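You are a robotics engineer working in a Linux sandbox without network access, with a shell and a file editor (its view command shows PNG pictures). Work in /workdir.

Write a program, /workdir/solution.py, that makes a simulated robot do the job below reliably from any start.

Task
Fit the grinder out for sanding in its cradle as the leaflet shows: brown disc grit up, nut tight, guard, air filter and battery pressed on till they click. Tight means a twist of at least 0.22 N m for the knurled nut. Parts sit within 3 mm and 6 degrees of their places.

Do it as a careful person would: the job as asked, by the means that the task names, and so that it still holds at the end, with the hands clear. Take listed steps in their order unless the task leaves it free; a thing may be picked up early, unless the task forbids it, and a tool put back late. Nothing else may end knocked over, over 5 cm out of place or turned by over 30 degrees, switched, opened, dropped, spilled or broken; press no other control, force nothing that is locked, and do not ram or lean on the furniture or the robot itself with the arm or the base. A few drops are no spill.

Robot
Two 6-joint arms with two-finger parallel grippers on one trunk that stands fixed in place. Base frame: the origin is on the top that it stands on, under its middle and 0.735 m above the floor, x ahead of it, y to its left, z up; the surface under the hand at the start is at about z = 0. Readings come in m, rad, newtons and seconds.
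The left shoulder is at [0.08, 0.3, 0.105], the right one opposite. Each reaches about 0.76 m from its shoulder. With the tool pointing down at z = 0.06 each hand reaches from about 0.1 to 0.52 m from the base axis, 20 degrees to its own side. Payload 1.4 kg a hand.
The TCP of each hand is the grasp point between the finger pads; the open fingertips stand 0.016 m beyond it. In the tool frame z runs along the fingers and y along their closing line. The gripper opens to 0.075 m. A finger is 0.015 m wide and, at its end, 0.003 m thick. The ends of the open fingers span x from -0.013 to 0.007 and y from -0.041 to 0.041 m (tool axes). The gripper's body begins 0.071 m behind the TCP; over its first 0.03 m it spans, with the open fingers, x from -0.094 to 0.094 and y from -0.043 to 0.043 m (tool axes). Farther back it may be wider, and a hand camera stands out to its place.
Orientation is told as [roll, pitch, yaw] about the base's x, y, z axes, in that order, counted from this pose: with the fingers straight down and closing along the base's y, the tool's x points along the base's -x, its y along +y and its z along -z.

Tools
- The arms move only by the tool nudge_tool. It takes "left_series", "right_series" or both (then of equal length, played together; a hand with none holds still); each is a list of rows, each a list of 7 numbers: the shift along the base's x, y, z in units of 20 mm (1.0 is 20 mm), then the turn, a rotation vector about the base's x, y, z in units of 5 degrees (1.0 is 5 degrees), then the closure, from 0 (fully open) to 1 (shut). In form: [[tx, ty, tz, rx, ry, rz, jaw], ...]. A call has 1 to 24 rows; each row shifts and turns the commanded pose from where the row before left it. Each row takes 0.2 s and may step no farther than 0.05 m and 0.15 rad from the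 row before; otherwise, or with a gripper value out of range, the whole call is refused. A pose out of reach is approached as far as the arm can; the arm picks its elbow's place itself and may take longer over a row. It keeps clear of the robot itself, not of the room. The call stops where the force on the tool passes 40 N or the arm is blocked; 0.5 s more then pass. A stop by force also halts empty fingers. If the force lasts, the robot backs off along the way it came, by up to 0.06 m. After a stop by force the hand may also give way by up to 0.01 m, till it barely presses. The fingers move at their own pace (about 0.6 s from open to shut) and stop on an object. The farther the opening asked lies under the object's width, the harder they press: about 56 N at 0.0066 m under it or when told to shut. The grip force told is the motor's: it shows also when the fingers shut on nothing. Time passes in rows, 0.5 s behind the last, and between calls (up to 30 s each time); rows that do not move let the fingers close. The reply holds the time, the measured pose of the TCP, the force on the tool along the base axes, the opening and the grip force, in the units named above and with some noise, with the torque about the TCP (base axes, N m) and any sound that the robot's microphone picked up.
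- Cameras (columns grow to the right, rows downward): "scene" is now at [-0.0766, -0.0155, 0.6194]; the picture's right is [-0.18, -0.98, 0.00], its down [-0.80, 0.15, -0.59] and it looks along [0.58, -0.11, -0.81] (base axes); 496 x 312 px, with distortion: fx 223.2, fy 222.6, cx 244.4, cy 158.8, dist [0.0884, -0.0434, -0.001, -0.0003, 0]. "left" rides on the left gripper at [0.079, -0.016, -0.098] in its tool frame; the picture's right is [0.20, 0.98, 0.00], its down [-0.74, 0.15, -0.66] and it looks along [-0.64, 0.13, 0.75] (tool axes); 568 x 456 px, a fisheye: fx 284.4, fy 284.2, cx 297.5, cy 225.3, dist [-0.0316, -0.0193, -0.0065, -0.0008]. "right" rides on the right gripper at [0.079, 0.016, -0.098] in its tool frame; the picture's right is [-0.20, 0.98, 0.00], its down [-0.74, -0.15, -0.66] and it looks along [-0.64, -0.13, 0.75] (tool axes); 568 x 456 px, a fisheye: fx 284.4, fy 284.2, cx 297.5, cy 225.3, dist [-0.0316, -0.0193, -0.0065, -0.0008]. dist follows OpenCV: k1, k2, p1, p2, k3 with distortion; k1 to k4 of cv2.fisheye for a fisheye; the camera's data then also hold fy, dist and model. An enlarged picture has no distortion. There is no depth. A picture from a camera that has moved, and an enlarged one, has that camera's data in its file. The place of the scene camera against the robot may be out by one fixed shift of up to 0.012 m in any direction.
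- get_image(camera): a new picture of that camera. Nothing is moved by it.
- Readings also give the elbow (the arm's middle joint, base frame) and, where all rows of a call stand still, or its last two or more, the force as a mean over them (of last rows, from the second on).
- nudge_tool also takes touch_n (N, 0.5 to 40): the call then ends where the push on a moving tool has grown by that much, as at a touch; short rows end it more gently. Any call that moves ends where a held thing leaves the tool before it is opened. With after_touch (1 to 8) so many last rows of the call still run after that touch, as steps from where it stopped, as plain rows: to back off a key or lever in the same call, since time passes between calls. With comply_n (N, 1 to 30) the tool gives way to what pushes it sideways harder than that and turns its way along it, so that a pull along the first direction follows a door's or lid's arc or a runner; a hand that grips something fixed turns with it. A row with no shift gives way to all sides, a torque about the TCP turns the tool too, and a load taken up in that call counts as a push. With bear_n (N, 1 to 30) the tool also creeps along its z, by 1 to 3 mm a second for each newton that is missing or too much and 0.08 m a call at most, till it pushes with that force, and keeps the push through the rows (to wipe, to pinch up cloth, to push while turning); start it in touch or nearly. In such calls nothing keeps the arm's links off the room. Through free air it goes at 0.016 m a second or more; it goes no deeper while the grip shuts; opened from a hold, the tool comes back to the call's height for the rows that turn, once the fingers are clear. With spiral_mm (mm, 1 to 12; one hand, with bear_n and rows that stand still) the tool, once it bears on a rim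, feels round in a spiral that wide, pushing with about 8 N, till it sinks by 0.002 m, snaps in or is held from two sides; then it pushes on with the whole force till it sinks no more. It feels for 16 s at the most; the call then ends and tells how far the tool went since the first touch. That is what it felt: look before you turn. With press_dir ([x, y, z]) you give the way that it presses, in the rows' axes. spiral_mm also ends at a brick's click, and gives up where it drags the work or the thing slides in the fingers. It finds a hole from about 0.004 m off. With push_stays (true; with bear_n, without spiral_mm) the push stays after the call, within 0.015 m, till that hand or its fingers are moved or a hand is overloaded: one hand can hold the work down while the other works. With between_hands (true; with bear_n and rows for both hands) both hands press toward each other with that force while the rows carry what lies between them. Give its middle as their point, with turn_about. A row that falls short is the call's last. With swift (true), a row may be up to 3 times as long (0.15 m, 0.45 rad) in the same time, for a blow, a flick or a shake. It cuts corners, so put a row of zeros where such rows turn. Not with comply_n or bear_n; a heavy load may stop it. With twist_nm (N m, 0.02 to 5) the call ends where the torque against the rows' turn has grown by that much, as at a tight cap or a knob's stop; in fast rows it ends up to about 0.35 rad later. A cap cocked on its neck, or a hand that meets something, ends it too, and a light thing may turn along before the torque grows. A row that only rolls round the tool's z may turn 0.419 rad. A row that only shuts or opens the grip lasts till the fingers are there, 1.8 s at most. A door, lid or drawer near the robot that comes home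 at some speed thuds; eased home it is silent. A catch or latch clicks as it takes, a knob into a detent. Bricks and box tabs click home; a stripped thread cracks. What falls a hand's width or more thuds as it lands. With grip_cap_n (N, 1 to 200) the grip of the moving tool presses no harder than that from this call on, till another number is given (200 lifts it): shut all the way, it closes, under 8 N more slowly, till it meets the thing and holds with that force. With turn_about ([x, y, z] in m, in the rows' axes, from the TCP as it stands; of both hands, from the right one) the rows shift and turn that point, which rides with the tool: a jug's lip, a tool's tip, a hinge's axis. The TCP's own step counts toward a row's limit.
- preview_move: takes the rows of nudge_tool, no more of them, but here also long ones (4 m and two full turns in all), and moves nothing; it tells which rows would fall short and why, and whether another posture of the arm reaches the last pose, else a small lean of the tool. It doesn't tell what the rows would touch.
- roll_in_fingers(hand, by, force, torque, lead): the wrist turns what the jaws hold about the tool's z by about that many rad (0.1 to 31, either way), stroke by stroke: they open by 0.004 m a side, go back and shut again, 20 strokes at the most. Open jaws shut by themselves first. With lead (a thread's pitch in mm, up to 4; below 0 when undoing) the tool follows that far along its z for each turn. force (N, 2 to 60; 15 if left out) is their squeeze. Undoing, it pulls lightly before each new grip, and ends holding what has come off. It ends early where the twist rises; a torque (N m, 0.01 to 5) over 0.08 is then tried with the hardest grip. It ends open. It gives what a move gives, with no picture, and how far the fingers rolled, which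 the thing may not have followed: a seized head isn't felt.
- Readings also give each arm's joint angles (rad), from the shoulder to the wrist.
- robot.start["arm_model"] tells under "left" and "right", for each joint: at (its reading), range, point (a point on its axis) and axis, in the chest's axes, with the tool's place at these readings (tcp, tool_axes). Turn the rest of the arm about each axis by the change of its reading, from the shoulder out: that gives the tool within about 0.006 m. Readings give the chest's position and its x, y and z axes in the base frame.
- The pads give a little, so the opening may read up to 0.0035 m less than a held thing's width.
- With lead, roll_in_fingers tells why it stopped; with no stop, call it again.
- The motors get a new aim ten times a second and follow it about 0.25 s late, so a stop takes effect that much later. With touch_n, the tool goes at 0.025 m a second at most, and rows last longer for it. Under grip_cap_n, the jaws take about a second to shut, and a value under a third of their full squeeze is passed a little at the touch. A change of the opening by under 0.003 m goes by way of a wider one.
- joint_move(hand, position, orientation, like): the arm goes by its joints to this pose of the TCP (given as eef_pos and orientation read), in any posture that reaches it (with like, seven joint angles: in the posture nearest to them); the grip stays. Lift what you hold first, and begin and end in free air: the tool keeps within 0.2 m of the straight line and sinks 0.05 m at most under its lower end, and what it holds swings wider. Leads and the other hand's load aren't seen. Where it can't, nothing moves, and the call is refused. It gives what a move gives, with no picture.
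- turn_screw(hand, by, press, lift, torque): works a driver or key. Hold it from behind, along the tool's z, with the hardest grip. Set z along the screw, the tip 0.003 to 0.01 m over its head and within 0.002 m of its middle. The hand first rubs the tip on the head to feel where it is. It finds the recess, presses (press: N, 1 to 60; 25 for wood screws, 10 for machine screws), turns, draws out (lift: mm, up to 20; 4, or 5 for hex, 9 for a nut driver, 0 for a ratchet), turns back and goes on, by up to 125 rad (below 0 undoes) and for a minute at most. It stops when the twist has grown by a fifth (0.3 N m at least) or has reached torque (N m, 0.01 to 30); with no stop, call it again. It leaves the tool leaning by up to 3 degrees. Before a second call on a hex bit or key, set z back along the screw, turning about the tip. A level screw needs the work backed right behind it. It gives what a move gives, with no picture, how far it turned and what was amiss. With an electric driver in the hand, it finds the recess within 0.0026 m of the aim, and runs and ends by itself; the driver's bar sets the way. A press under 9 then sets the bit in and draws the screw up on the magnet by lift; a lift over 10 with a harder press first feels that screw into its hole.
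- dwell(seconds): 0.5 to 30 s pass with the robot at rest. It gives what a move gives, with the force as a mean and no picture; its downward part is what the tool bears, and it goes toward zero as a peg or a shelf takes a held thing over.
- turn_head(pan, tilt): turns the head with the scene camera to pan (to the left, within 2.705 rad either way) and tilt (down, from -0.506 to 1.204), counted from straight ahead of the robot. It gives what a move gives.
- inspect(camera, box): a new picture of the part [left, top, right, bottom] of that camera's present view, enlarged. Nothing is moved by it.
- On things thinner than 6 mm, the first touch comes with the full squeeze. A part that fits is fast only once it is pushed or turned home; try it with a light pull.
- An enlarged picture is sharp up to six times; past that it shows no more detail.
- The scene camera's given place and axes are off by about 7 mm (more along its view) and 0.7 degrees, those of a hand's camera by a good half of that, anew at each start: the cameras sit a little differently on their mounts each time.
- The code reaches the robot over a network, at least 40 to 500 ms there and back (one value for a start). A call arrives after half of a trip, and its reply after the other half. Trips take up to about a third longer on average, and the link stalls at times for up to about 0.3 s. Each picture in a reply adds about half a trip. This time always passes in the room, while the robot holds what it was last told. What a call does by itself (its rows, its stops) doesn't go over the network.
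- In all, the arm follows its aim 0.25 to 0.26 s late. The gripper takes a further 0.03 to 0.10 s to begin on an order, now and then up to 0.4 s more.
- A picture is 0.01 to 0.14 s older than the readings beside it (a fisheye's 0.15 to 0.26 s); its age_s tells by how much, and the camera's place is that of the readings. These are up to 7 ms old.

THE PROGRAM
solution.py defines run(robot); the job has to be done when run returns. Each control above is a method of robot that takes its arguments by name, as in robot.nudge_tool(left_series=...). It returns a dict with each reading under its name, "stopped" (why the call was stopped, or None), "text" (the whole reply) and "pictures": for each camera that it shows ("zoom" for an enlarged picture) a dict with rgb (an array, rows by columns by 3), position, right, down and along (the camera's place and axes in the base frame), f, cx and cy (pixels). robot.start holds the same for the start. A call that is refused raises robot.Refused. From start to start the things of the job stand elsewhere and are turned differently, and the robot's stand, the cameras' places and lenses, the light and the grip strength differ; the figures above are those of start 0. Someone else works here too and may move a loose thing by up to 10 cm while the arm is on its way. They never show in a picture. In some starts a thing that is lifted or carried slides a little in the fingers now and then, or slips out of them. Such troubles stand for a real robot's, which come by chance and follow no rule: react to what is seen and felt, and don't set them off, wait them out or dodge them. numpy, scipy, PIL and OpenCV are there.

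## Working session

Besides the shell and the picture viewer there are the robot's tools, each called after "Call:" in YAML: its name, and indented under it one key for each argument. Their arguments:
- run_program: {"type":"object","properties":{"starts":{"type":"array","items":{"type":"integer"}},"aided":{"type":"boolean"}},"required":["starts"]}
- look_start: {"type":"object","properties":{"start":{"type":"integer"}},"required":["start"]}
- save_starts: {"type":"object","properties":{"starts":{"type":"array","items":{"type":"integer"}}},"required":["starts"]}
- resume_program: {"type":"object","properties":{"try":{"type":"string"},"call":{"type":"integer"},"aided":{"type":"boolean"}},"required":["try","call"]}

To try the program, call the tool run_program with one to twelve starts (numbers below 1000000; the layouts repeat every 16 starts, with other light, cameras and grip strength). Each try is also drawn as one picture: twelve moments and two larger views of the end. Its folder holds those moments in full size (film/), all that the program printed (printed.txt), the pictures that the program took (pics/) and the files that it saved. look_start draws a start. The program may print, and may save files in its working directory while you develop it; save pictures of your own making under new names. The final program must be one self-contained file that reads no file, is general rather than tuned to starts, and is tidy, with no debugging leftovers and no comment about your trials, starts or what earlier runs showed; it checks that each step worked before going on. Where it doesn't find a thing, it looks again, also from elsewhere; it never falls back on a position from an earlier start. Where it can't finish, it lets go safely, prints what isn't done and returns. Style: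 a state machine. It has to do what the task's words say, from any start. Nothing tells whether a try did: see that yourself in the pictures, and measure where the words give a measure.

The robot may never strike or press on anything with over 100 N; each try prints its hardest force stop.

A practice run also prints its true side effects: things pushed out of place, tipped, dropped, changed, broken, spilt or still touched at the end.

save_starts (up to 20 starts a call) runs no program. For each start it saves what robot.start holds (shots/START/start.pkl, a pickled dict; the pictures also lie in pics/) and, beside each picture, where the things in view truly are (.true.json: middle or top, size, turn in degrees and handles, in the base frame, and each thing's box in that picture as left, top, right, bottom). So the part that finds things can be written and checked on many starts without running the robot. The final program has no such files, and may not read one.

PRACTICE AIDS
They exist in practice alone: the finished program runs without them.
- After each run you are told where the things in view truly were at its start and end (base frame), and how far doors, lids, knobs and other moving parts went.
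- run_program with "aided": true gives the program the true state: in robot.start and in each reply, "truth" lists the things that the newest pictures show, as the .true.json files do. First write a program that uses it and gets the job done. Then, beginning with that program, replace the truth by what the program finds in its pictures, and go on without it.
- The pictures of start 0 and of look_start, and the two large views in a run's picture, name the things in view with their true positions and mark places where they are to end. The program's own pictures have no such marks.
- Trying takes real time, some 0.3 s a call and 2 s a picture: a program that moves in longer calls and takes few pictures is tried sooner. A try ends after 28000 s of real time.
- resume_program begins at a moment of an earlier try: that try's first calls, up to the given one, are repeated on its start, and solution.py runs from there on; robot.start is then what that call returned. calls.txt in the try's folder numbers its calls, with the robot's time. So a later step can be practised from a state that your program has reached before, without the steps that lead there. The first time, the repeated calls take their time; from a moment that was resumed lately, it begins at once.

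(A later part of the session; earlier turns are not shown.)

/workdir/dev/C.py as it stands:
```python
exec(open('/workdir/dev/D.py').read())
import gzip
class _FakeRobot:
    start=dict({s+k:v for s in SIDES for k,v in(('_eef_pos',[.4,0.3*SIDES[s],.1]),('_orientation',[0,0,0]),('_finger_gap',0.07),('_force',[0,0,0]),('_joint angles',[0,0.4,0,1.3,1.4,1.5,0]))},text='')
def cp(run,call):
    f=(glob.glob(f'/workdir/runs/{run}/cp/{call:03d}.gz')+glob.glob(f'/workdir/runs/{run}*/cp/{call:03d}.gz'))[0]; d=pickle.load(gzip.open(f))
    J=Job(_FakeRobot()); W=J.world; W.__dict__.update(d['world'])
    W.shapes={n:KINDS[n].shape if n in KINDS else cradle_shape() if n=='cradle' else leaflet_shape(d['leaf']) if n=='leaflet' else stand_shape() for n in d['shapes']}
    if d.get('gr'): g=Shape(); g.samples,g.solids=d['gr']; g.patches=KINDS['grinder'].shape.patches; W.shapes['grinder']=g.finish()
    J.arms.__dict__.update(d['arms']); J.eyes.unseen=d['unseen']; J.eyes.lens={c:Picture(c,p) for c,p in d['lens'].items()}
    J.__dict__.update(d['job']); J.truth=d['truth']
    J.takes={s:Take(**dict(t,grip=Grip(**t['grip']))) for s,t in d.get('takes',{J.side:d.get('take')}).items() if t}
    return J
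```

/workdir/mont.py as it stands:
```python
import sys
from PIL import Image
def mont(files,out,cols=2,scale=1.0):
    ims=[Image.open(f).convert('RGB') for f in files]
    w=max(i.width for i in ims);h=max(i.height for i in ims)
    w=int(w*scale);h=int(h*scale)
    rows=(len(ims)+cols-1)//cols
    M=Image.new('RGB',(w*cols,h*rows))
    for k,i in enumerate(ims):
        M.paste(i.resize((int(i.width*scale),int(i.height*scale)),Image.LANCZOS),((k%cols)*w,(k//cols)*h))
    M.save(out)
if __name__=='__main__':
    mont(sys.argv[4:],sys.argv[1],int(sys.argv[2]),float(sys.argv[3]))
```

Call:
run_program:
  starts: [193,194,195,196,197,198,199,200,201,202,203,204]

```text
start 193: the program ran to its end; ended at 1031 s after 440 calls; force stops 0; side effects: none; picture: runs/049_start193/film.png
truly, at the start (base frame, m): steel flange middle [0.276, 0.173, 0.004], turned 78.0 degrees; red backing pad middle [0.28, 0.24, 0.069], turned -90.0 degrees; brown sanding disc middle [0.42, 0.24, 0.061], turned -90.0 degrees; black guard middle [0.193, -0.317, 0.027], turned -173.0 degrees; knurled nut middle [0.316, -0.274, 0.007], turned 83.0 degrees; orange air filter middle [0.197, -0.071, 0.022], turned 14.0 degrees; battery pack middle [0.512, -0.333, 0.05], turned 126.0 degrees; blue sanding disc middle [0.36, 0.37, 0.061], turned -90.0 degrees; cordless grinder middle [0.411, -0.006, 0.096], turned -90.0 degrees; torch middle [0.67, 0.44, 0.022], turned -102.0 degrees; leaflet middle [0.631, 0.068, 0.133], turned -94.0 degrees; lid middle [0.67, -0.47, 0.153], turned -80.0 degrees; penetrating oil can middle [0.67, -0.47, 0.081], turned -80.0 degrees
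truly, at the end (base frame, m): red backing pad middle [0.359, 0.091, 0.143], turned -94.0 degrees; brown sanding disc middle [0.359, 0.091, 0.153], turned -135.0 degrees; black guard middle [0.36, 0.08, 0.132], turned -90.0 degrees; knurled nut middle [0.36, 0.091, 0.16], turned 50.0 degrees; orange air filter middle [0.359, -0.061, 0.08], turned 90.0 degrees; battery pack middle [0.359, -0.151, 0.078], turned -90.0 degrees; blue sanding disc middle [0.36, 0.37, 0.061], turned -90.0 degrees; lid middle [0.67, -0.47, 0.153], turned -80.0 degrees
Setback: the steel flange has less room than it seemed.
Setback: the air filter did not click.
The grinder is fitted out for sanding.

start 194: the program ran to its end; ended at 1017 s after 437 calls; force stops 0; side effects: none; picture: runs/049_start194/film.png
truly, at the start (base frame, m): steel flange middle [0.266, -0.083, 0.004], turned -161.0 degrees; red backing pad middle [0.28, 0.24, 0.069], turned -90.0 degrees; brown sanding disc middle [0.42, 0.24, 0.061], turned -90.0 degrees; black guard middle [0.259, -0.251, 0.027], turned -76.0 degrees; knurled nut middle [0.465, 0.019, 0.007], turned 35.0 degrees; orange air filter middle [0.257, 0.081, 0.022], turned 110.0 degrees; battery pack middle [0.512, -0.233, 0.05], turned 68.0 degrees; blue sanding disc middle [0.36, 0.37, 0.061], turned -90.0 degrees; cordless grinder middle [0.411, -0.006, 0.096], turned -90.0 degrees; torch middle [0.67, 0.44, 0.022], turned -102.0 degrees; lid middle [0.67, -0.47, 0.153], turned -80.0 degrees; penetrating oil can middle [0.67, -0.47, 0.081], turned -80.0 degrees; leaflet middle [0.636, 0.059, 0.133], turned -85.0 degrees
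truly, at the end (base frame, m): red backing pad middle [0.358, 0.09, 0.143], turned -92.0 degrees; brown sanding disc middle [0.358, 0.09, 0.153], turned -137.0 degrees; black guard middle [0.359, 0.079, 0.132], turned -90.0 degrees; knurled nut middle [0.359, 0.09, 0.16], turned -54.0 degrees; orange air filter middle [0.359, -0.062, 0.08], turned -90.0 degrees; battery pack middle [0.359, -0.152, 0.078], turned -89.0 degrees; blue sanding disc middle [0.36, 0.37, 0.061], turned -90.0 degrees; lid middle [0.67, -0.47, 0.153], turned -80.0 degrees
Setback: the arm was stopped on its way.
Setback: the nut lies the other way up.
The grinder is fitted out for sanding.

start 195: the program ran to its end; ended at 1345 s after 489 calls; force stops 0; side effects: none; picture: runs/049_start195/film.png
truly, at the start (base frame, m): steel flange middle [0.451, 0.125, 0.004], turned -169.0 degrees; red backing pad middle [0.28, 0.24, 0.069], turned -90.0 degrees; brown sanding disc middle [0.42, 0.24, 0.061], turned -90.0 degrees; black guard middle [0.168, -0.156, 0.027], turned 80.0 degrees; knurled nut middle [0.463, 0.047, 0.007], turned 98.0 degrees; orange air filter middle [0.128, 0.039, 0.022], turned 142.0 degrees; battery pack middle [0.427, -0.332, 0.05], turned -32.0 degrees; blue sanding disc middle [0.36, 0.37, 0.061], turned -90.0 degrees; cordless grinder middle [0.411, -0.006, 0.096], turned -90.0 degrees; torch middle [0.67, 0.44, 0.022], turned -102.0 degrees; lid middle [0.67, -0.47, 0.153], turned -80.0 degrees; leaflet middle [0.666, 0.095, 0.133], turned -91.0 degrees; penetrating oil can middle [0.67, -0.47, 0.081], turned -80.0 degrees
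truly, at the end (base frame, m): steel flange middle [0.36, 0.09, 0.13], turned -105.0 degrees; red backing pad middle [0.354, 0.21, 0.013], turned -177.0 degrees; brown sanding disc middle [0.34, 0.271, 0.012], turned -104.0 degrees; black guard middle [0.36, 0.079, 0.132], turned -90.0 degrees; orange air filter middle [0.128, 0.039, 0.022], turned 142.0 degrees; battery pack middle [0.427, -0.332, 0.05], turned -32.0 degrees; blue sanding disc middle [0.36, 0.372, 0.061], turned -93.0 degrees; lid middle [0.67, -0.47, 0.153], turned -80.0 degrees; penetrating oil can middle [0.67, -0.47, 0.081], turned -80.0 degrees
Setback: the steel flange has less room than it seemed.
Setback: the backing pad is not in the hand.
Setback: the pad was not found.
Setback: the pad was not found.
Setback: the pad was not found.
Setback: the pad was not found.
Setback: the pad was not found.
Setback: the pad was not found.
Setback: the pad was not found.
Setback: the pad was not found.
Setback: the pad was not found.
Setback: the pad was not found.
Setback: the pad was not found.
Setback: the pad was not found.
Not done: backing pad, brown disc, knurled nut, air filter, battery.

start 196: the program ran to its end; ended at 807 s after 378 calls; force stops 0; side effects: none; picture: runs/049_start196/film.png
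truly, at the start (base frame, m): steel flange middle [0.266, 0.071, 0.004], turned -172.0 degrees; red backing pad middle [0.28, 0.24, 0.069], turned -90.0 degrees; brown sanding disc middle [0.42, 0.24, 0.061], turned -90.0 degrees; black guard middle [0.118, -0.108, 0.027], turned 0.0 degrees; knurled nut middle [0.312, -0.285, 0.007], turned 119.0 degrees; orange air filter middle [0.536, -0.317, 0.022], turned -178.0 degrees; battery pack middle [0.418, -0.188, 0.05], turned -3.0 degrees; blue sanding disc middle [0.36, 0.37, 0.061], turned -90.0 degrees; cordless grinder middle [0.411, -0.006, 0.096], turned -90.0 degrees; torch middle [0.67, 0.44, 0.022], turned -102.0 degrees; lid middle [0.67, -0.47, 0.153], turned -80.0 degrees; penetrating oil can middle [0.67, -0.47, 0.081], turned -80.0 degrees; leaflet middle [0.625, 0.035, 0.133], turned -95.0 degrees
truly, at the end (base frame, m): steel flange middle [0.359, 0.088, 0.13], turned 157.0 degrees; red backing pad middle [0.359, 0.088, 0.143], turned -91.0 degrees; brown sanding disc middle [0.359, 0.088, 0.153], turned -78.0 degrees; black guard middle [0.36, 0.077, 0.132], turned -90.0 degrees; knurled nut middle [0.36, 0.089, 0.16], turned 72.0 degrees; orange air filter middle [0.359, -0.063, 0.08], turned -90.0 degrees; battery pack middle [0.359, -0.153, 0.078], turned -90.0 degrees; blue sanding disc middle [0.36, 0.37, 0.061], turned -90.0 degrees; lid middle [0.67, -0.47, 0.153], turned -80.0 degrees; penetrating oil can middle [0.67, -0.47, 0.081], turned -80.0 degrees
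Setback: the battery is no longer where it was.
The grinder is fitted out for sanding.

start 197: the program ran to its end; ended at 869 s after 390 calls; force stops 0; side effects: none; picture: runs/049_start197/film.png
truly, at the start (base frame, m): steel flange middle [0.274, 0.01, 0.004], turned -48.0 degrees; red backing pad middle [0.28, 0.24, 0.069], turned -90.0 degrees; brown sanding disc middle [0.42, 0.24, 0.061], turned -90.0 degrees; black guard middle [0.418, -0.328, 0.027], turned 77.0 degrees; knurled nut middle [0.196, -0.077, 0.007], turned 147.0 degrees; orange air filter middle [0.22, 0.15, 0.022], turned 92.0 degrees; battery pack middle [0.409, -0.198, 0.05], turned 64.0 degrees; blue sanding disc middle [0.36, 0.37, 0.061], turned -90.0 degrees; cordless grinder middle [0.411, -0.006, 0.096], turned -90.0 degrees; torch middle [0.67, 0.44, 0.022], turned -102.0 degrees; lid middle [0.67, -0.47, 0.153], turned -80.0 degrees; penetrating oil can middle [0.67, -0.47, 0.081], turned -80.0 degrees; leaflet middle [0.631, -0.026, 0.133], turned -91.0 degrees
truly, at the end (base frame, m): red backing pad middle [0.358, 0.091, 0.143], turned -92.0 degrees; brown sanding disc middle [0.358, 0.091, 0.153], turned -75.0 degrees; black guard middle [0.359, 0.08, 0.132], turned -90.0 degrees; knurled nut middle [0.359, 0.091, 0.16], turned 86.0 degrees; orange air filter middle [0.359, -0.061, 0.08], turned 90.0 degrees; battery pack middle [0.359, -0.151, 0.078], turned -90.0 degrees; blue sanding disc middle [0.36, 0.37, 0.061], turned -90.0 degrees; lid middle [0.67, -0.47, 0.153], turned -80.0 degrees
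The grinder is fitted out for sanding.

start 198: the program ran to its end; ended at 1032 s after 413 calls; force stops 0; side effects: none; picture: runs/049_start198/film.png
truly, at the start (base frame, m): steel flange middle [0.082, 0.124, 0.004], turned -48.0 degrees; red backing pad middle [0.28, 0.24, 0.069], turned -90.0 degrees; brown sanding disc middle [0.42, 0.24, 0.061], turned -90.0 degrees; black guard middle [0.346, -0.379, 0.027], turned -16.0 degrees; knurled nut middle [0.271, -0.128, 0.007], turned -115.0 degrees; orange air filter middle [0.212, 0.032, 0.022], turned -35.0 degrees; battery pack middle [0.472, -0.26, 0.05], turned -13.0 degrees; blue sanding disc middle [0.36, 0.37, 0.061], turned -90.0 degrees; cordless grinder middle [0.411, -0.006, 0.096], turned -90.0 degrees; torch middle [0.67, 0.44, 0.022], turned -102.0 degrees; lid middle [0.67, -0.47, 0.153], turned -80.0 degrees; penetrating oil can middle [0.67, -0.47, 0.081], turned -80.0 degrees; leaflet middle [0.639, 0.017, 0.133], turned -83.0 degrees
truly, at the end (base frame, m): steel flange middle [0.358, 0.089, 0.13], turned -93.0 degrees; red backing pad middle [0.358, 0.089, 0.143], turned -91.0 degrees; brown sanding disc middle [0.358, 0.09, 0.153], turned -74.0 degrees; black guard middle [0.359, 0.078, 0.132], turned -90.0 degrees; knurled nut middle [0.359, 0.09, 0.16], turned -100.0 degrees; orange air filter middle [0.359, -0.062, 0.08], turned -90.0 degrees; battery pack middle [0.359, -0.152, 0.078], turned -89.0 degrees; blue sanding disc middle [0.36, 0.37, 0.061], turned -90.0 degrees; lid middle [0.67, -0.47, 0.153], turned -80.0 degrees; penetrating oil can middle [0.67, -0.47, 0.081], turned -80.0 degrees
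The grinder is fitted out for sanding.

start 199: the program ran to its end; ended at 928 s after 409 calls; force stops 0; side effects: none; picture: runs/049_start199/film.png
truly, at the start (base frame, m): steel flange middle [0.346, 0.186, 0.004], turned -5.0 degrees; red backing pad middle [0.28, 0.24, 0.069], turned -90.0 degrees; brown sanding disc middle [0.42, 0.24, 0.061], turned -90.0 degrees; black guard middle [0.256, -0.306, 0.027], turned 89.0 degrees; knurled nut middle [0.492, -0.063, 0.007], turned 174.0 degrees; orange air filter middle [0.261, -0.116, 0.022], turned -46.0 degrees; battery pack middle [0.393, -0.411, 0.05], turned 170.0 degrees; blue sanding disc middle [0.36, 0.37, 0.061], turned -90.0 degrees; cordless grinder middle [0.411, -0.006, 0.096], turned -90.0 degrees; torch middle [0.67, 0.44, 0.022], turned -102.0 degrees; lid middle [0.67, -0.47, 0.153], turned -80.0 degrees; penetrating oil can middle [0.67, -0.47, 0.081], turned -80.0 degrees; leaflet middle [0.647, -0.002, 0.133], turned -90.0 degrees
truly, at the end (base frame, m): red backing pad middle [0.359, 0.091, 0.143], turned -91.0 degrees; brown sanding disc middle [0.36, 0.091, 0.153], turned -136.0 degrees; black guard middle [0.36, 0.08, 0.132], turned -90.0 degrees; knurled nut middle [0.36, 0.091, 0.16], turned 111.0 degrees; orange air filter middle [0.359, -0.061, 0.08], turned 90.0 degrees; battery pack middle [0.359, -0.151, 0.078], turned -90.0 degrees; blue sanding disc middle [0.36, 0.37, 0.061], turned -90.0 degrees; lid middle [0.67, -0.47, 0.153], turned -80.0 degrees; penetrating oil can middle [0.67, -0.47, 0.081], turned -80.0 degrees
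Setback: the steel flange has less room than it seemed.
Setback: the guard is no longer where it was.
The grinder is fitted out for sanding.

start 200: the program ran to its end; ended at 757 s after 377 calls; force stops 0; side effects: none; picture: runs/049_start200/film.png
truly, at the start (base frame, m): steel flange middle [0.245, 0.145, 0.004], turned -68.0 degrees; red backing pad middle [0.28, 0.24, 0.069], turned -90.0 degrees; brown sanding disc middle [0.42, 0.24, 0.061], turned -90.0 degrees; black guard middle [0.256, -0.237, 0.027], turned -147.0 degrees; knurled nut middle [0.486, 0.088, 0.007], turned 169.0 degrees; orange air filter middle [0.385, -0.252, 0.022], turned 146.0 degrees; battery pack middle [0.515, -0.236, 0.05], turned 176.0 degrees; blue sanding disc middle [0.36, 0.37, 0.061], turned -90.0 degrees; cordless grinder middle [0.411, -0.006, 0.096], turned -90.0 degrees; torch middle [0.67, 0.44, 0.022], turned -102.0 degrees; lid middle [0.67, -0.47, 0.153], turned -80.0 degrees; penetrating oil can middle [0.67, -0.47, 0.081], turned -80.0 degrees; leaflet middle [0.661, -0.019, 0.133], turned -89.0 degrees
truly, at the end (base frame, m): red backing pad middle [0.359, 0.091, 0.143], turned -93.0 degrees; brown sanding disc middle [0.359, 0.091, 0.153], turned -136.0 degrees; black guard middle [0.36, 0.08, 0.132], turned -90.0 degrees; knurled nut middle [0.36, 0.091, 0.16], turned 144.0 degrees; orange air filter middle [0.359, -0.061, 0.08], turned -90.0 degrees; battery pack middle [0.359, -0.15, 0.078], turned -90.0 degrees; blue sanding disc middle [0.36, 0.37, 0.061], turned -90.0 degrees; lid middle [0.67, -0.47, 0.153], turned -80.0 degrees; penetrating oil can middle [0.67, -0.47, 0.081], turned -80.0 degrees
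The grinder is fitted out for sanding.

start 201: the program ran to its end; ended at 1059 s after 420 calls; force stops 0; side effects: none; picture: runs/049_start201/film.png
truly, at the start (base frame, m): steel flange middle [0.44, 0.08, 0.004], turned 91.0 degrees; red backing pad middle [0.28, 0.24, 0.069], turned -90.0 degrees; brown sanding disc middle [0.42, 0.24, 0.061], turned -90.0 degrees; black guard middle [0.198, -0.321, 0.027], turned -17.0 degrees; knurled nut middle [0.433, -0.199, 0.007], turned -1.0 degrees; orange air filter middle [0.325, -0.329, 0.022], turned 101.0 degrees; battery pack middle [0.259, -0.05, 0.05], turned 61.0 degrees; blue sanding disc middle [0.36, 0.37, 0.061], turned -90.0 degrees; cordless grinder middle [0.411, -0.006, 0.096], turned -90.0 degrees; torch middle [0.67, 0.44, 0.022], turned -102.0 degrees; lid middle [0.67, -0.47, 0.153], turned -80.0 degrees; penetrating oil can middle [0.67, -0.47, 0.081], turned -80.0 degrees; leaflet middle [0.646, -0.03, 0.133], turned -93.0 degrees
truly, at the end (base frame, m): steel flange middle [0.361, 0.091, 0.13], turned 20.0 degrees; red backing pad middle [0.36, 0.091, 0.143], turned -95.0 degrees; brown sanding disc middle [0.36, 0.091, 0.153], turned -76.0 degrees; black guard middle [0.361, 0.08, 0.132], turned -90.0 degrees; knurled nut middle [0.361, 0.091, 0.16], turned -7.0 degrees; orange air filter middle [0.36, -0.061, 0.08], turned -90.0 degrees; battery pack middle [0.359, -0.15, 0.078], turned -90.0 degrees; blue sanding disc middle [0.36, 0.37, 0.061], turned -90.0 degrees; lid middle [0.67, -0.47, 0.153], turned -80.0 degrees; penetrating oil can middle [0.67, -0.47, 0.081], turned -80.0 degrees
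The grinder is fitted out for sanding.

start 202: the program ran to its end; ended at 943 s after 425 calls; force stops 0; side effects: none; picture: runs/049_start202/film.png
truly, at the start (base frame, m): steel flange middle [0.16, 0.165, 0.004], turned -163.0 degrees; red backing pad middle [0.28, 0.34, 0.069], turned -90.0 degrees; brown sanding disc middle [0.42, 0.34, 0.061], turned -90.0 degrees; black guard middle [0.084, -0.142, 0.027], turned -138.0 degrees; knurled nut middle [0.453, 0.198, 0.007], turned 120.0 degrees; orange air filter middle [0.262, -0.087, 0.022], turned -127.0 degrees; battery pack middle [0.43, -0.123, 0.05], turned 140.0 degrees; blue sanding disc middle [0.36, 0.47, 0.061], turned -90.0 degrees; cordless grinder middle [0.411, 0.094, 0.096], turned -90.0 degrees; lid middle [0.67, -0.37, 0.153], turned -80.0 degrees; penetrating oil can middle [0.67, -0.37, 0.081], turned -80.0 degrees; torch middle [0.67, 0.54, 0.022], turned -102.0 degrees; leaflet middle [0.643, 0.0, 0.133], turned -89.0 degrees
truly, at the end (base frame, m): steel flange middle [0.359, 0.191, 0.13], turned 35.0 degrees; red backing pad middle [0.359, 0.191, 0.143], turned -104.0 degrees; brown sanding disc middle [0.358, 0.191, 0.153], turned -118.0 degrees; black guard middle [0.359, 0.18, 0.132], turned -90.0 degrees; knurled nut middle [0.359, 0.191, 0.16], turned 166.0 degrees; orange air filter middle [0.359, 0.039, 0.08], turned -90.0 degrees; battery pack middle [0.359, -0.051, 0.078], turned -90.0 degrees; blue sanding disc middle [0.36, 0.47, 0.061], turned -90.0 degrees; lid middle [0.67, -0.37, 0.153], turned -80.0 degrees
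Setback: the knurled nut has less room than it seemed.
The grinder is fitted out for sanding.

start 203: the program ran to its end; ended at 860 s after 394 calls; force stops 0; side effects: none; picture: runs/049_start203/film.png
truly, at the start (base frame, m): steel flange middle [0.296, -0.198, 0.004], turned 159.0 degrees; red backing pad middle [0.28, 0.29, 0.069], turned -90.0 degrees; brown sanding disc middle [0.42, 0.29, 0.061], turned -90.0 degrees; black guard middle [0.213, -0.313, 0.027], turned 72.0 degrees; knurled nut middle [0.21, 0.049, 0.007], turned -42.0 degrees; orange air filter middle [0.217, -0.164, 0.022], turned -76.0 degrees; battery pack middle [0.476, -0.143, 0.05], turned -49.0 degrees; blue sanding disc middle [0.36, 0.42, 0.061], turned -90.0 degrees; cordless grinder middle [0.411, 0.044, 0.096], turned -90.0 degrees; lid middle [0.67, -0.42, 0.153], turned -80.0 degrees; penetrating oil can middle [0.67, -0.42, 0.081], turned -80.0 degrees; torch middle [0.67, 0.49, 0.022], turned -102.0 degrees; leaflet middle [0.635, 0.014, 0.133], turned -92.0 degrees
truly, at the end (base frame, m): red backing pad middle [0.358, 0.14, 0.143], turned -104.0 degrees; brown sanding disc middle [0.358, 0.14, 0.153], turned -136.0 degrees; black guard middle [0.359, 0.129, 0.132], turned -90.0 degrees; knurled nut middle [0.359, 0.141, 0.16], turned -87.0 degrees; orange air filter middle [0.359, -0.011, 0.08], turned -90.0 degrees; battery pack middle [0.359, -0.101, 0.078], turned -90.0 degrees; blue sanding disc middle [0.36, 0.42, 0.061], turned -90.0 degrees; lid middle [0.67, -0.42, 0.153], turned -80.0 degrees; penetrating oil can middle [0.67, -0.42, 0.081], turned -80.0 degrees
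Setback: the knurled nut is no longer where it was.
The grinder is fitted out for sanding.

start 204: the program ran to its end; ended at 772 s after 370 calls; force stops 0; side effects: none; picture: runs/049_start204/film.png
truly, at the start (base frame, m): steel flange middle [0.097, 0.07, 0.004], turned -26.0 degrees; red backing pad middle [0.28, 0.24, 0.069], turned -90.0 degrees; brown sanding disc middle [0.42, 0.24, 0.061], turned -90.0 degrees; black guard middle [0.28, -0.272, 0.027], turned 137.0 degrees; knurled nut middle [0.272, -0.019, 0.007], turned 124.0 degrees; orange air filter middle [0.417, -0.274, 0.022], turned -17.0 degrees; battery pack middle [0.503, -0.194, 0.05], turned -141.0 degrees; blue sanding disc middle [0.36, 0.37, 0.061], turned -90.0 degrees; cordless grinder middle [0.411, -0.006, 0.096], turned -90.0 degrees; torch middle [0.67, 0.44, 0.022], turned -102.0 degrees; lid middle [0.67, -0.47, 0.153], turned -80.0 degrees; penetrating oil can middle [0.67, -0.47, 0.081], turned -80.0 degrees; leaflet middle [0.658, -0.048, 0.133], turned -89.0 degrees
truly, at the end (base frame, m): red backing pad middle [0.36, 0.091, 0.143], turned -91.0 degrees; brown sanding disc middle [0.36, 0.091, 0.153], turned -135.0 degrees; black guard middle [0.361, 0.08, 0.132], turned -91.0 degrees; knurled nut middle [0.361, 0.091, 0.16], turned 26.0 degrees; orange air filter middle [0.36, -0.061, 0.08], turned 90.0 degrees; battery pack middle [0.359, -0.15, 0.078], turned -91.0 degrees; blue sanding disc middle [0.36, 0.37, 0.061], turned -90.0 degrees; lid middle [0.67, -0.47, 0.153], turned -80.0 degrees
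The grinder is fitted out for sanding.
```

View /workdir/runs/049_start195/film.png

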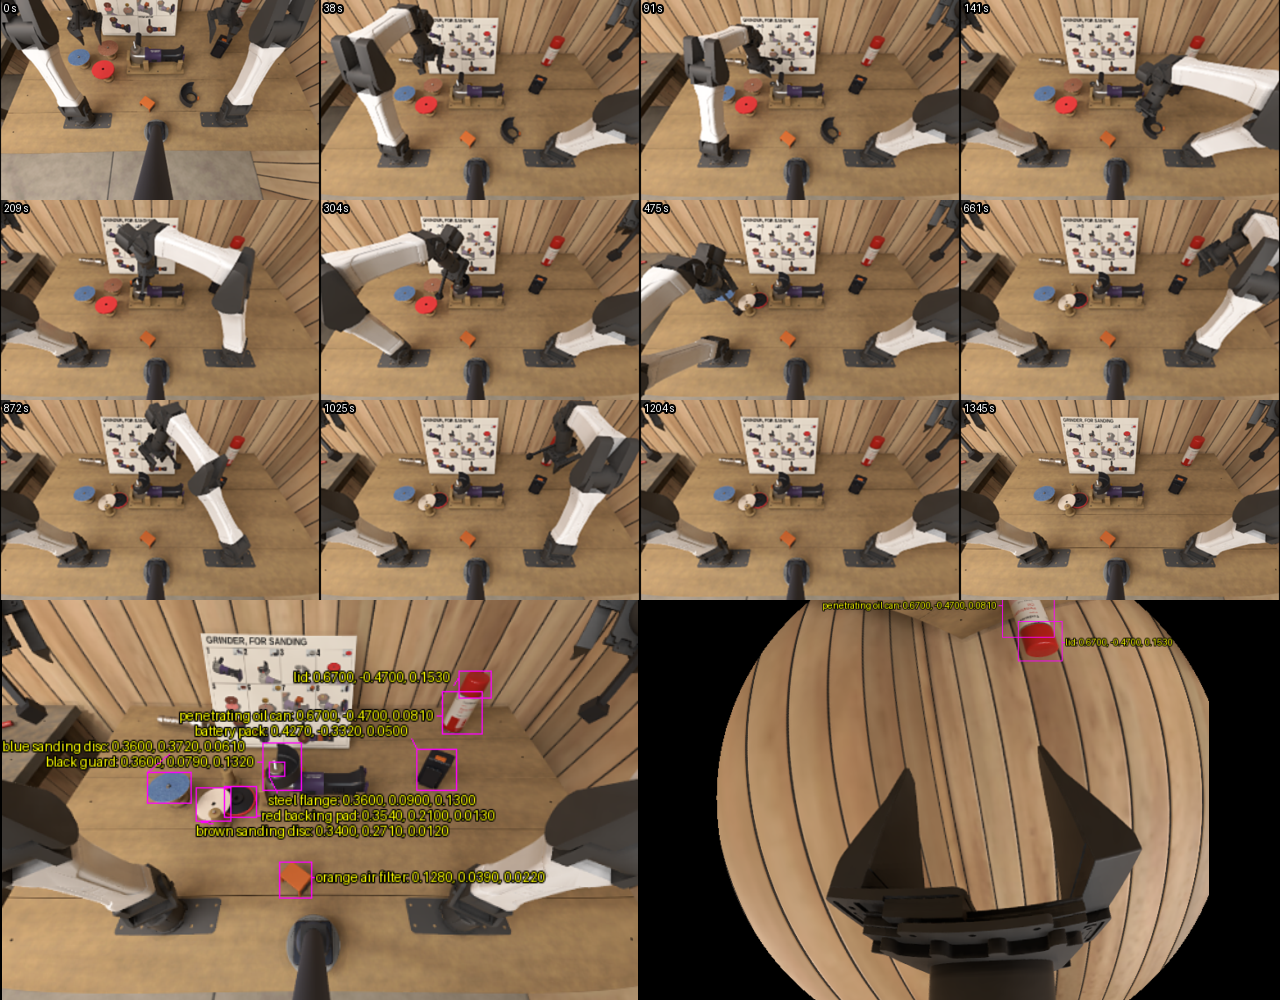

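View /workdir/runs/049_start193/film.png

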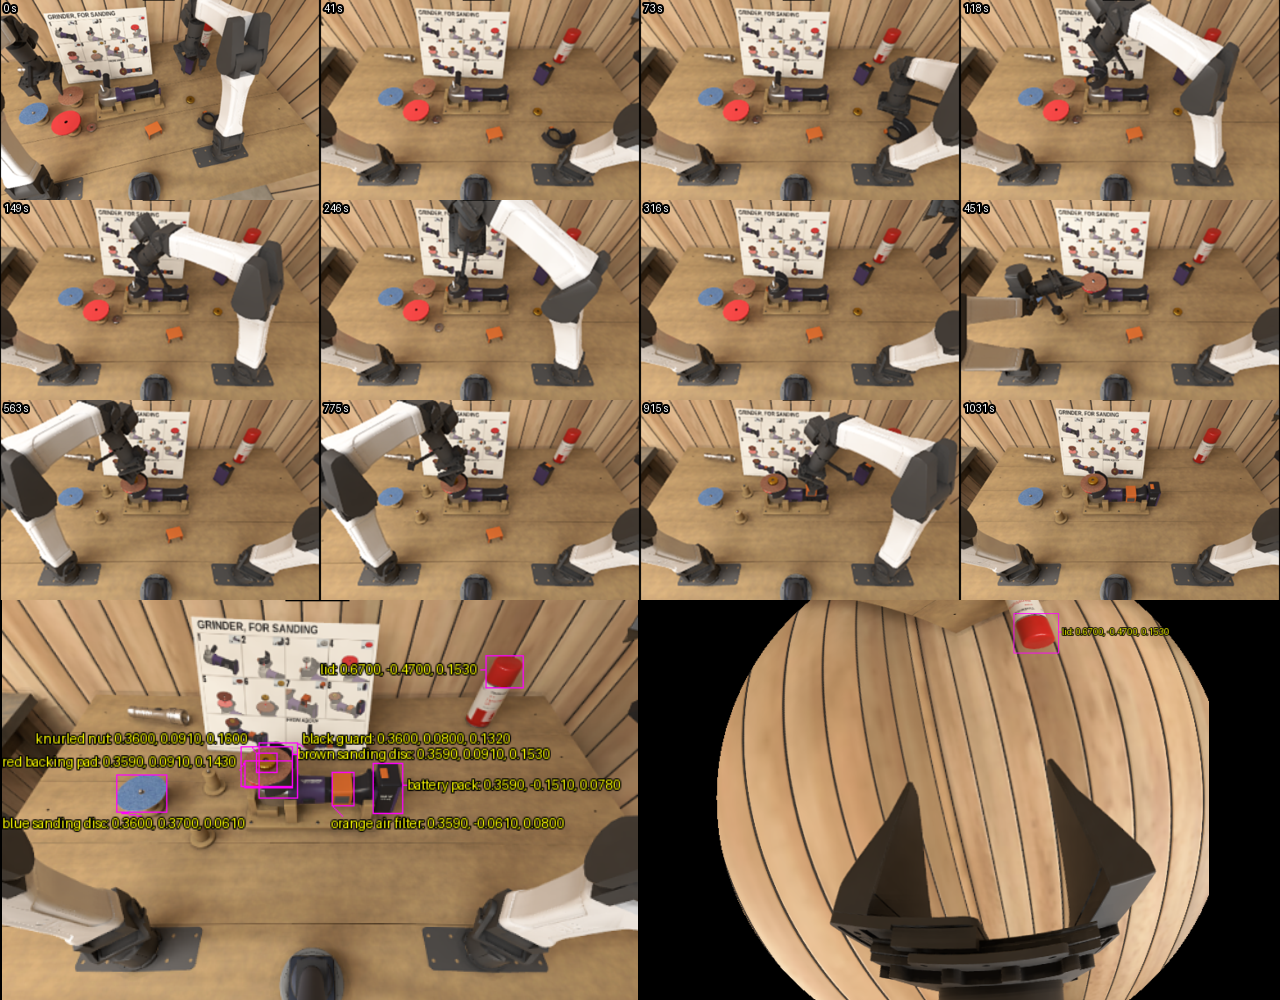

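```bash
cd /workdir && ls runs/049_start195 runs/049_start195/pics | head -30; ls runs/049_start195/pics | wc -l; grep -n -i -E "left the|thud|click|stopped" runs/049_start195/calls.txt | cut -c1-200 | head; sed -n 1,5p runs/049_start195/calls.txt | cut -c1-300; df -h /workdir | tail -1
```

```text
runs/049_start195:
calls.txt
film
film.png
pics
printed.txt
solution.py

runs/049_start195/pics:
000_left.json
000_left.png
000_right.json
000_right.png
000_scene.json
000_scene.png
002_scene.json
002_scene.png
006_zoom.json
006_zoom.png
007_zoom.json
007_zoom.png
008_zoom.json
008_zoom.png
009_zoom.json
009_zoom.png
010_zoom.json
010_zoom.png
011_zoom.json
011_zoom.png
014_right.json
430
1 1.7 s turn_head
2 2.0 s get_image
3 6.5 s nudge_tool
4 10.8 s nudge_tool
5 11.1 s inspect
/dev/vda        252G  6.9G   75G   9% /
```

```bash
cd /workdir && awk '$2>360 && $2<560' runs/049_start195/calls.txt | awk '{printf "%s:%s:%s ", $1,$2,substr($4,1,3)}'; echo; cat dev/R.py; cat dev/pp.py
```

```text
148:366.3:nud 149:366.5:get 150:375.2:nud 151:375.4:get 152:383.0:nud 153:384.8:nud 154:385.0:get 155:394.1:nud 156:396.2:nud 157:396.5:ins 158:396.9:ins 159:397.3:ins 160:397.6:ins 161:398.0:ins 162:398.4:ins 163:406.6:nud 164:406.9:get 165:416.3:nud 166:420.1:nud 167:420.3:get 168:424.6:nud 169:427.8:nud 170:428.1:get 171:432.1:nud 172:435.5:nud 173:435.8:get 174:441.8:nud 175:442.1:get 176:448.0:nud 177:452.6:nud 178:452.9:get 179:458.3:nud 180:462.9:nud 181:463.1:get 182:469.5:nud 183:474.7:nud 184:474.9:get 185:480.4:nud 186:480.7:ins 187:481.1:ins 188:481.4:ins 189:481.8:ins 190:482.2:ins 191:482.5:ins 192:489.7:nud 193:490.0:get 194:493.9:nud 195:497.2:nud 196:497.5:get 197:503.4:nud 198:503.7:get 199:509.5:nud 200:513.4:nud 201:513.6:get 202:518.3:nud 203:522.1:nud 204:522.4:get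 205:527.0:nud 206:532.2:nud 207:532.4:get 208:538.2:nud 209:542.3:nud 210:542.5:get 211:550.0:nud 212:555.4:nud 213:555.6:get 214:556.9:nud 
exec(open('/workdir/dev/C.py').read())
def ovpic(J,run,n,cam):
    p=J.eyes.lens[cam]; rgb=cv2.imread(f'/workdir/runs/{run}/ov/{n:03d}.jpg')[...,::-1].copy()
    return Picture(cam,dict(rgb=rgb,f=p.focal[0],fy=p.focal[1],cx=p.centre[0],cy=p.centre[1],model=p.model,dist=p.dist))
def loadlog(run):
    L = pickle.load(open(f'/workdir/runs/{run}/log.pkl', 'rb'))
    for _, _, d in L:
        for p in d['pictures'].values():
            if 'jpg' in p: p['rgb'] = cv2.imdecode(p['jpg'], 1)[..., ::-1].copy()
    return L
import pickle,sys,cv2,numpy as np
run=sys.argv[1]; a,b=int(sys.argv[2]),int(sys.argv[3]); kinds=sys.argv[4].split(',') if len(sys.argv)>4 else ['get_image','inspect']
L=pickle.load(open(f'/workdir/runs/{run}/log.pkl','rb')); ims=[]
for i in range(a,min(b+1,len(L))):
    n,kw,r=L[i]
    if n in kinds:
        for c,p in r['pictures'].items():
            p['rgb']=p['rgb'] if 'rgb' in p else cv2.imdecode(p['jpg'],1)[...,::-1]
            im=cv2.resize(p['rgb'],(400,int(400*p['rgb'].shape[0]/p['rgb'].shape[1])),interpolation=cv2.INTER_AREA); im=np.pad(im,((0,max(0,330-im.shape[0])),(0,0),(0,0)))[:330].copy()
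            cv2.putText(im,f"{i} {kw.get('camera')}",(3,15),0,0.55,(255,255,0),2); ims.append(im)
while len(ims)%4: ims.append(ims[0]*0)
cv2.imwrite('/tmp/a.png',np.vstack([np.hstack(ims[k:k+4]) for k in range(0,len(ims),4)])[...,::-1])
```

```bash
cd /workdir && P=runs/049_start195/pics; ls $P | grep png | awk -F_ '$1>=140 && $1<=185' | tr '\n' ' '; python3 mont.py /tmp/a.png 4 0.62 $(ls $P/*.png | grep -E "/(14[0-9]|15[0-4]|16[4-9]|17[0-9]|18[0-4])_")
```

```text
140_zoom.png 142_zoom.png 144_zoom.png 146_zoom.png 147_zoom.png 151_zoom.png 152_zoom.png 158_zoom.png 160_left.png 162_zoom.png 173_zoom.png 175_zoom.png 176_zoom.png 177_zoom.png 178_zoom.png 179_zoom.png 181_left.png 184_left.png 
```

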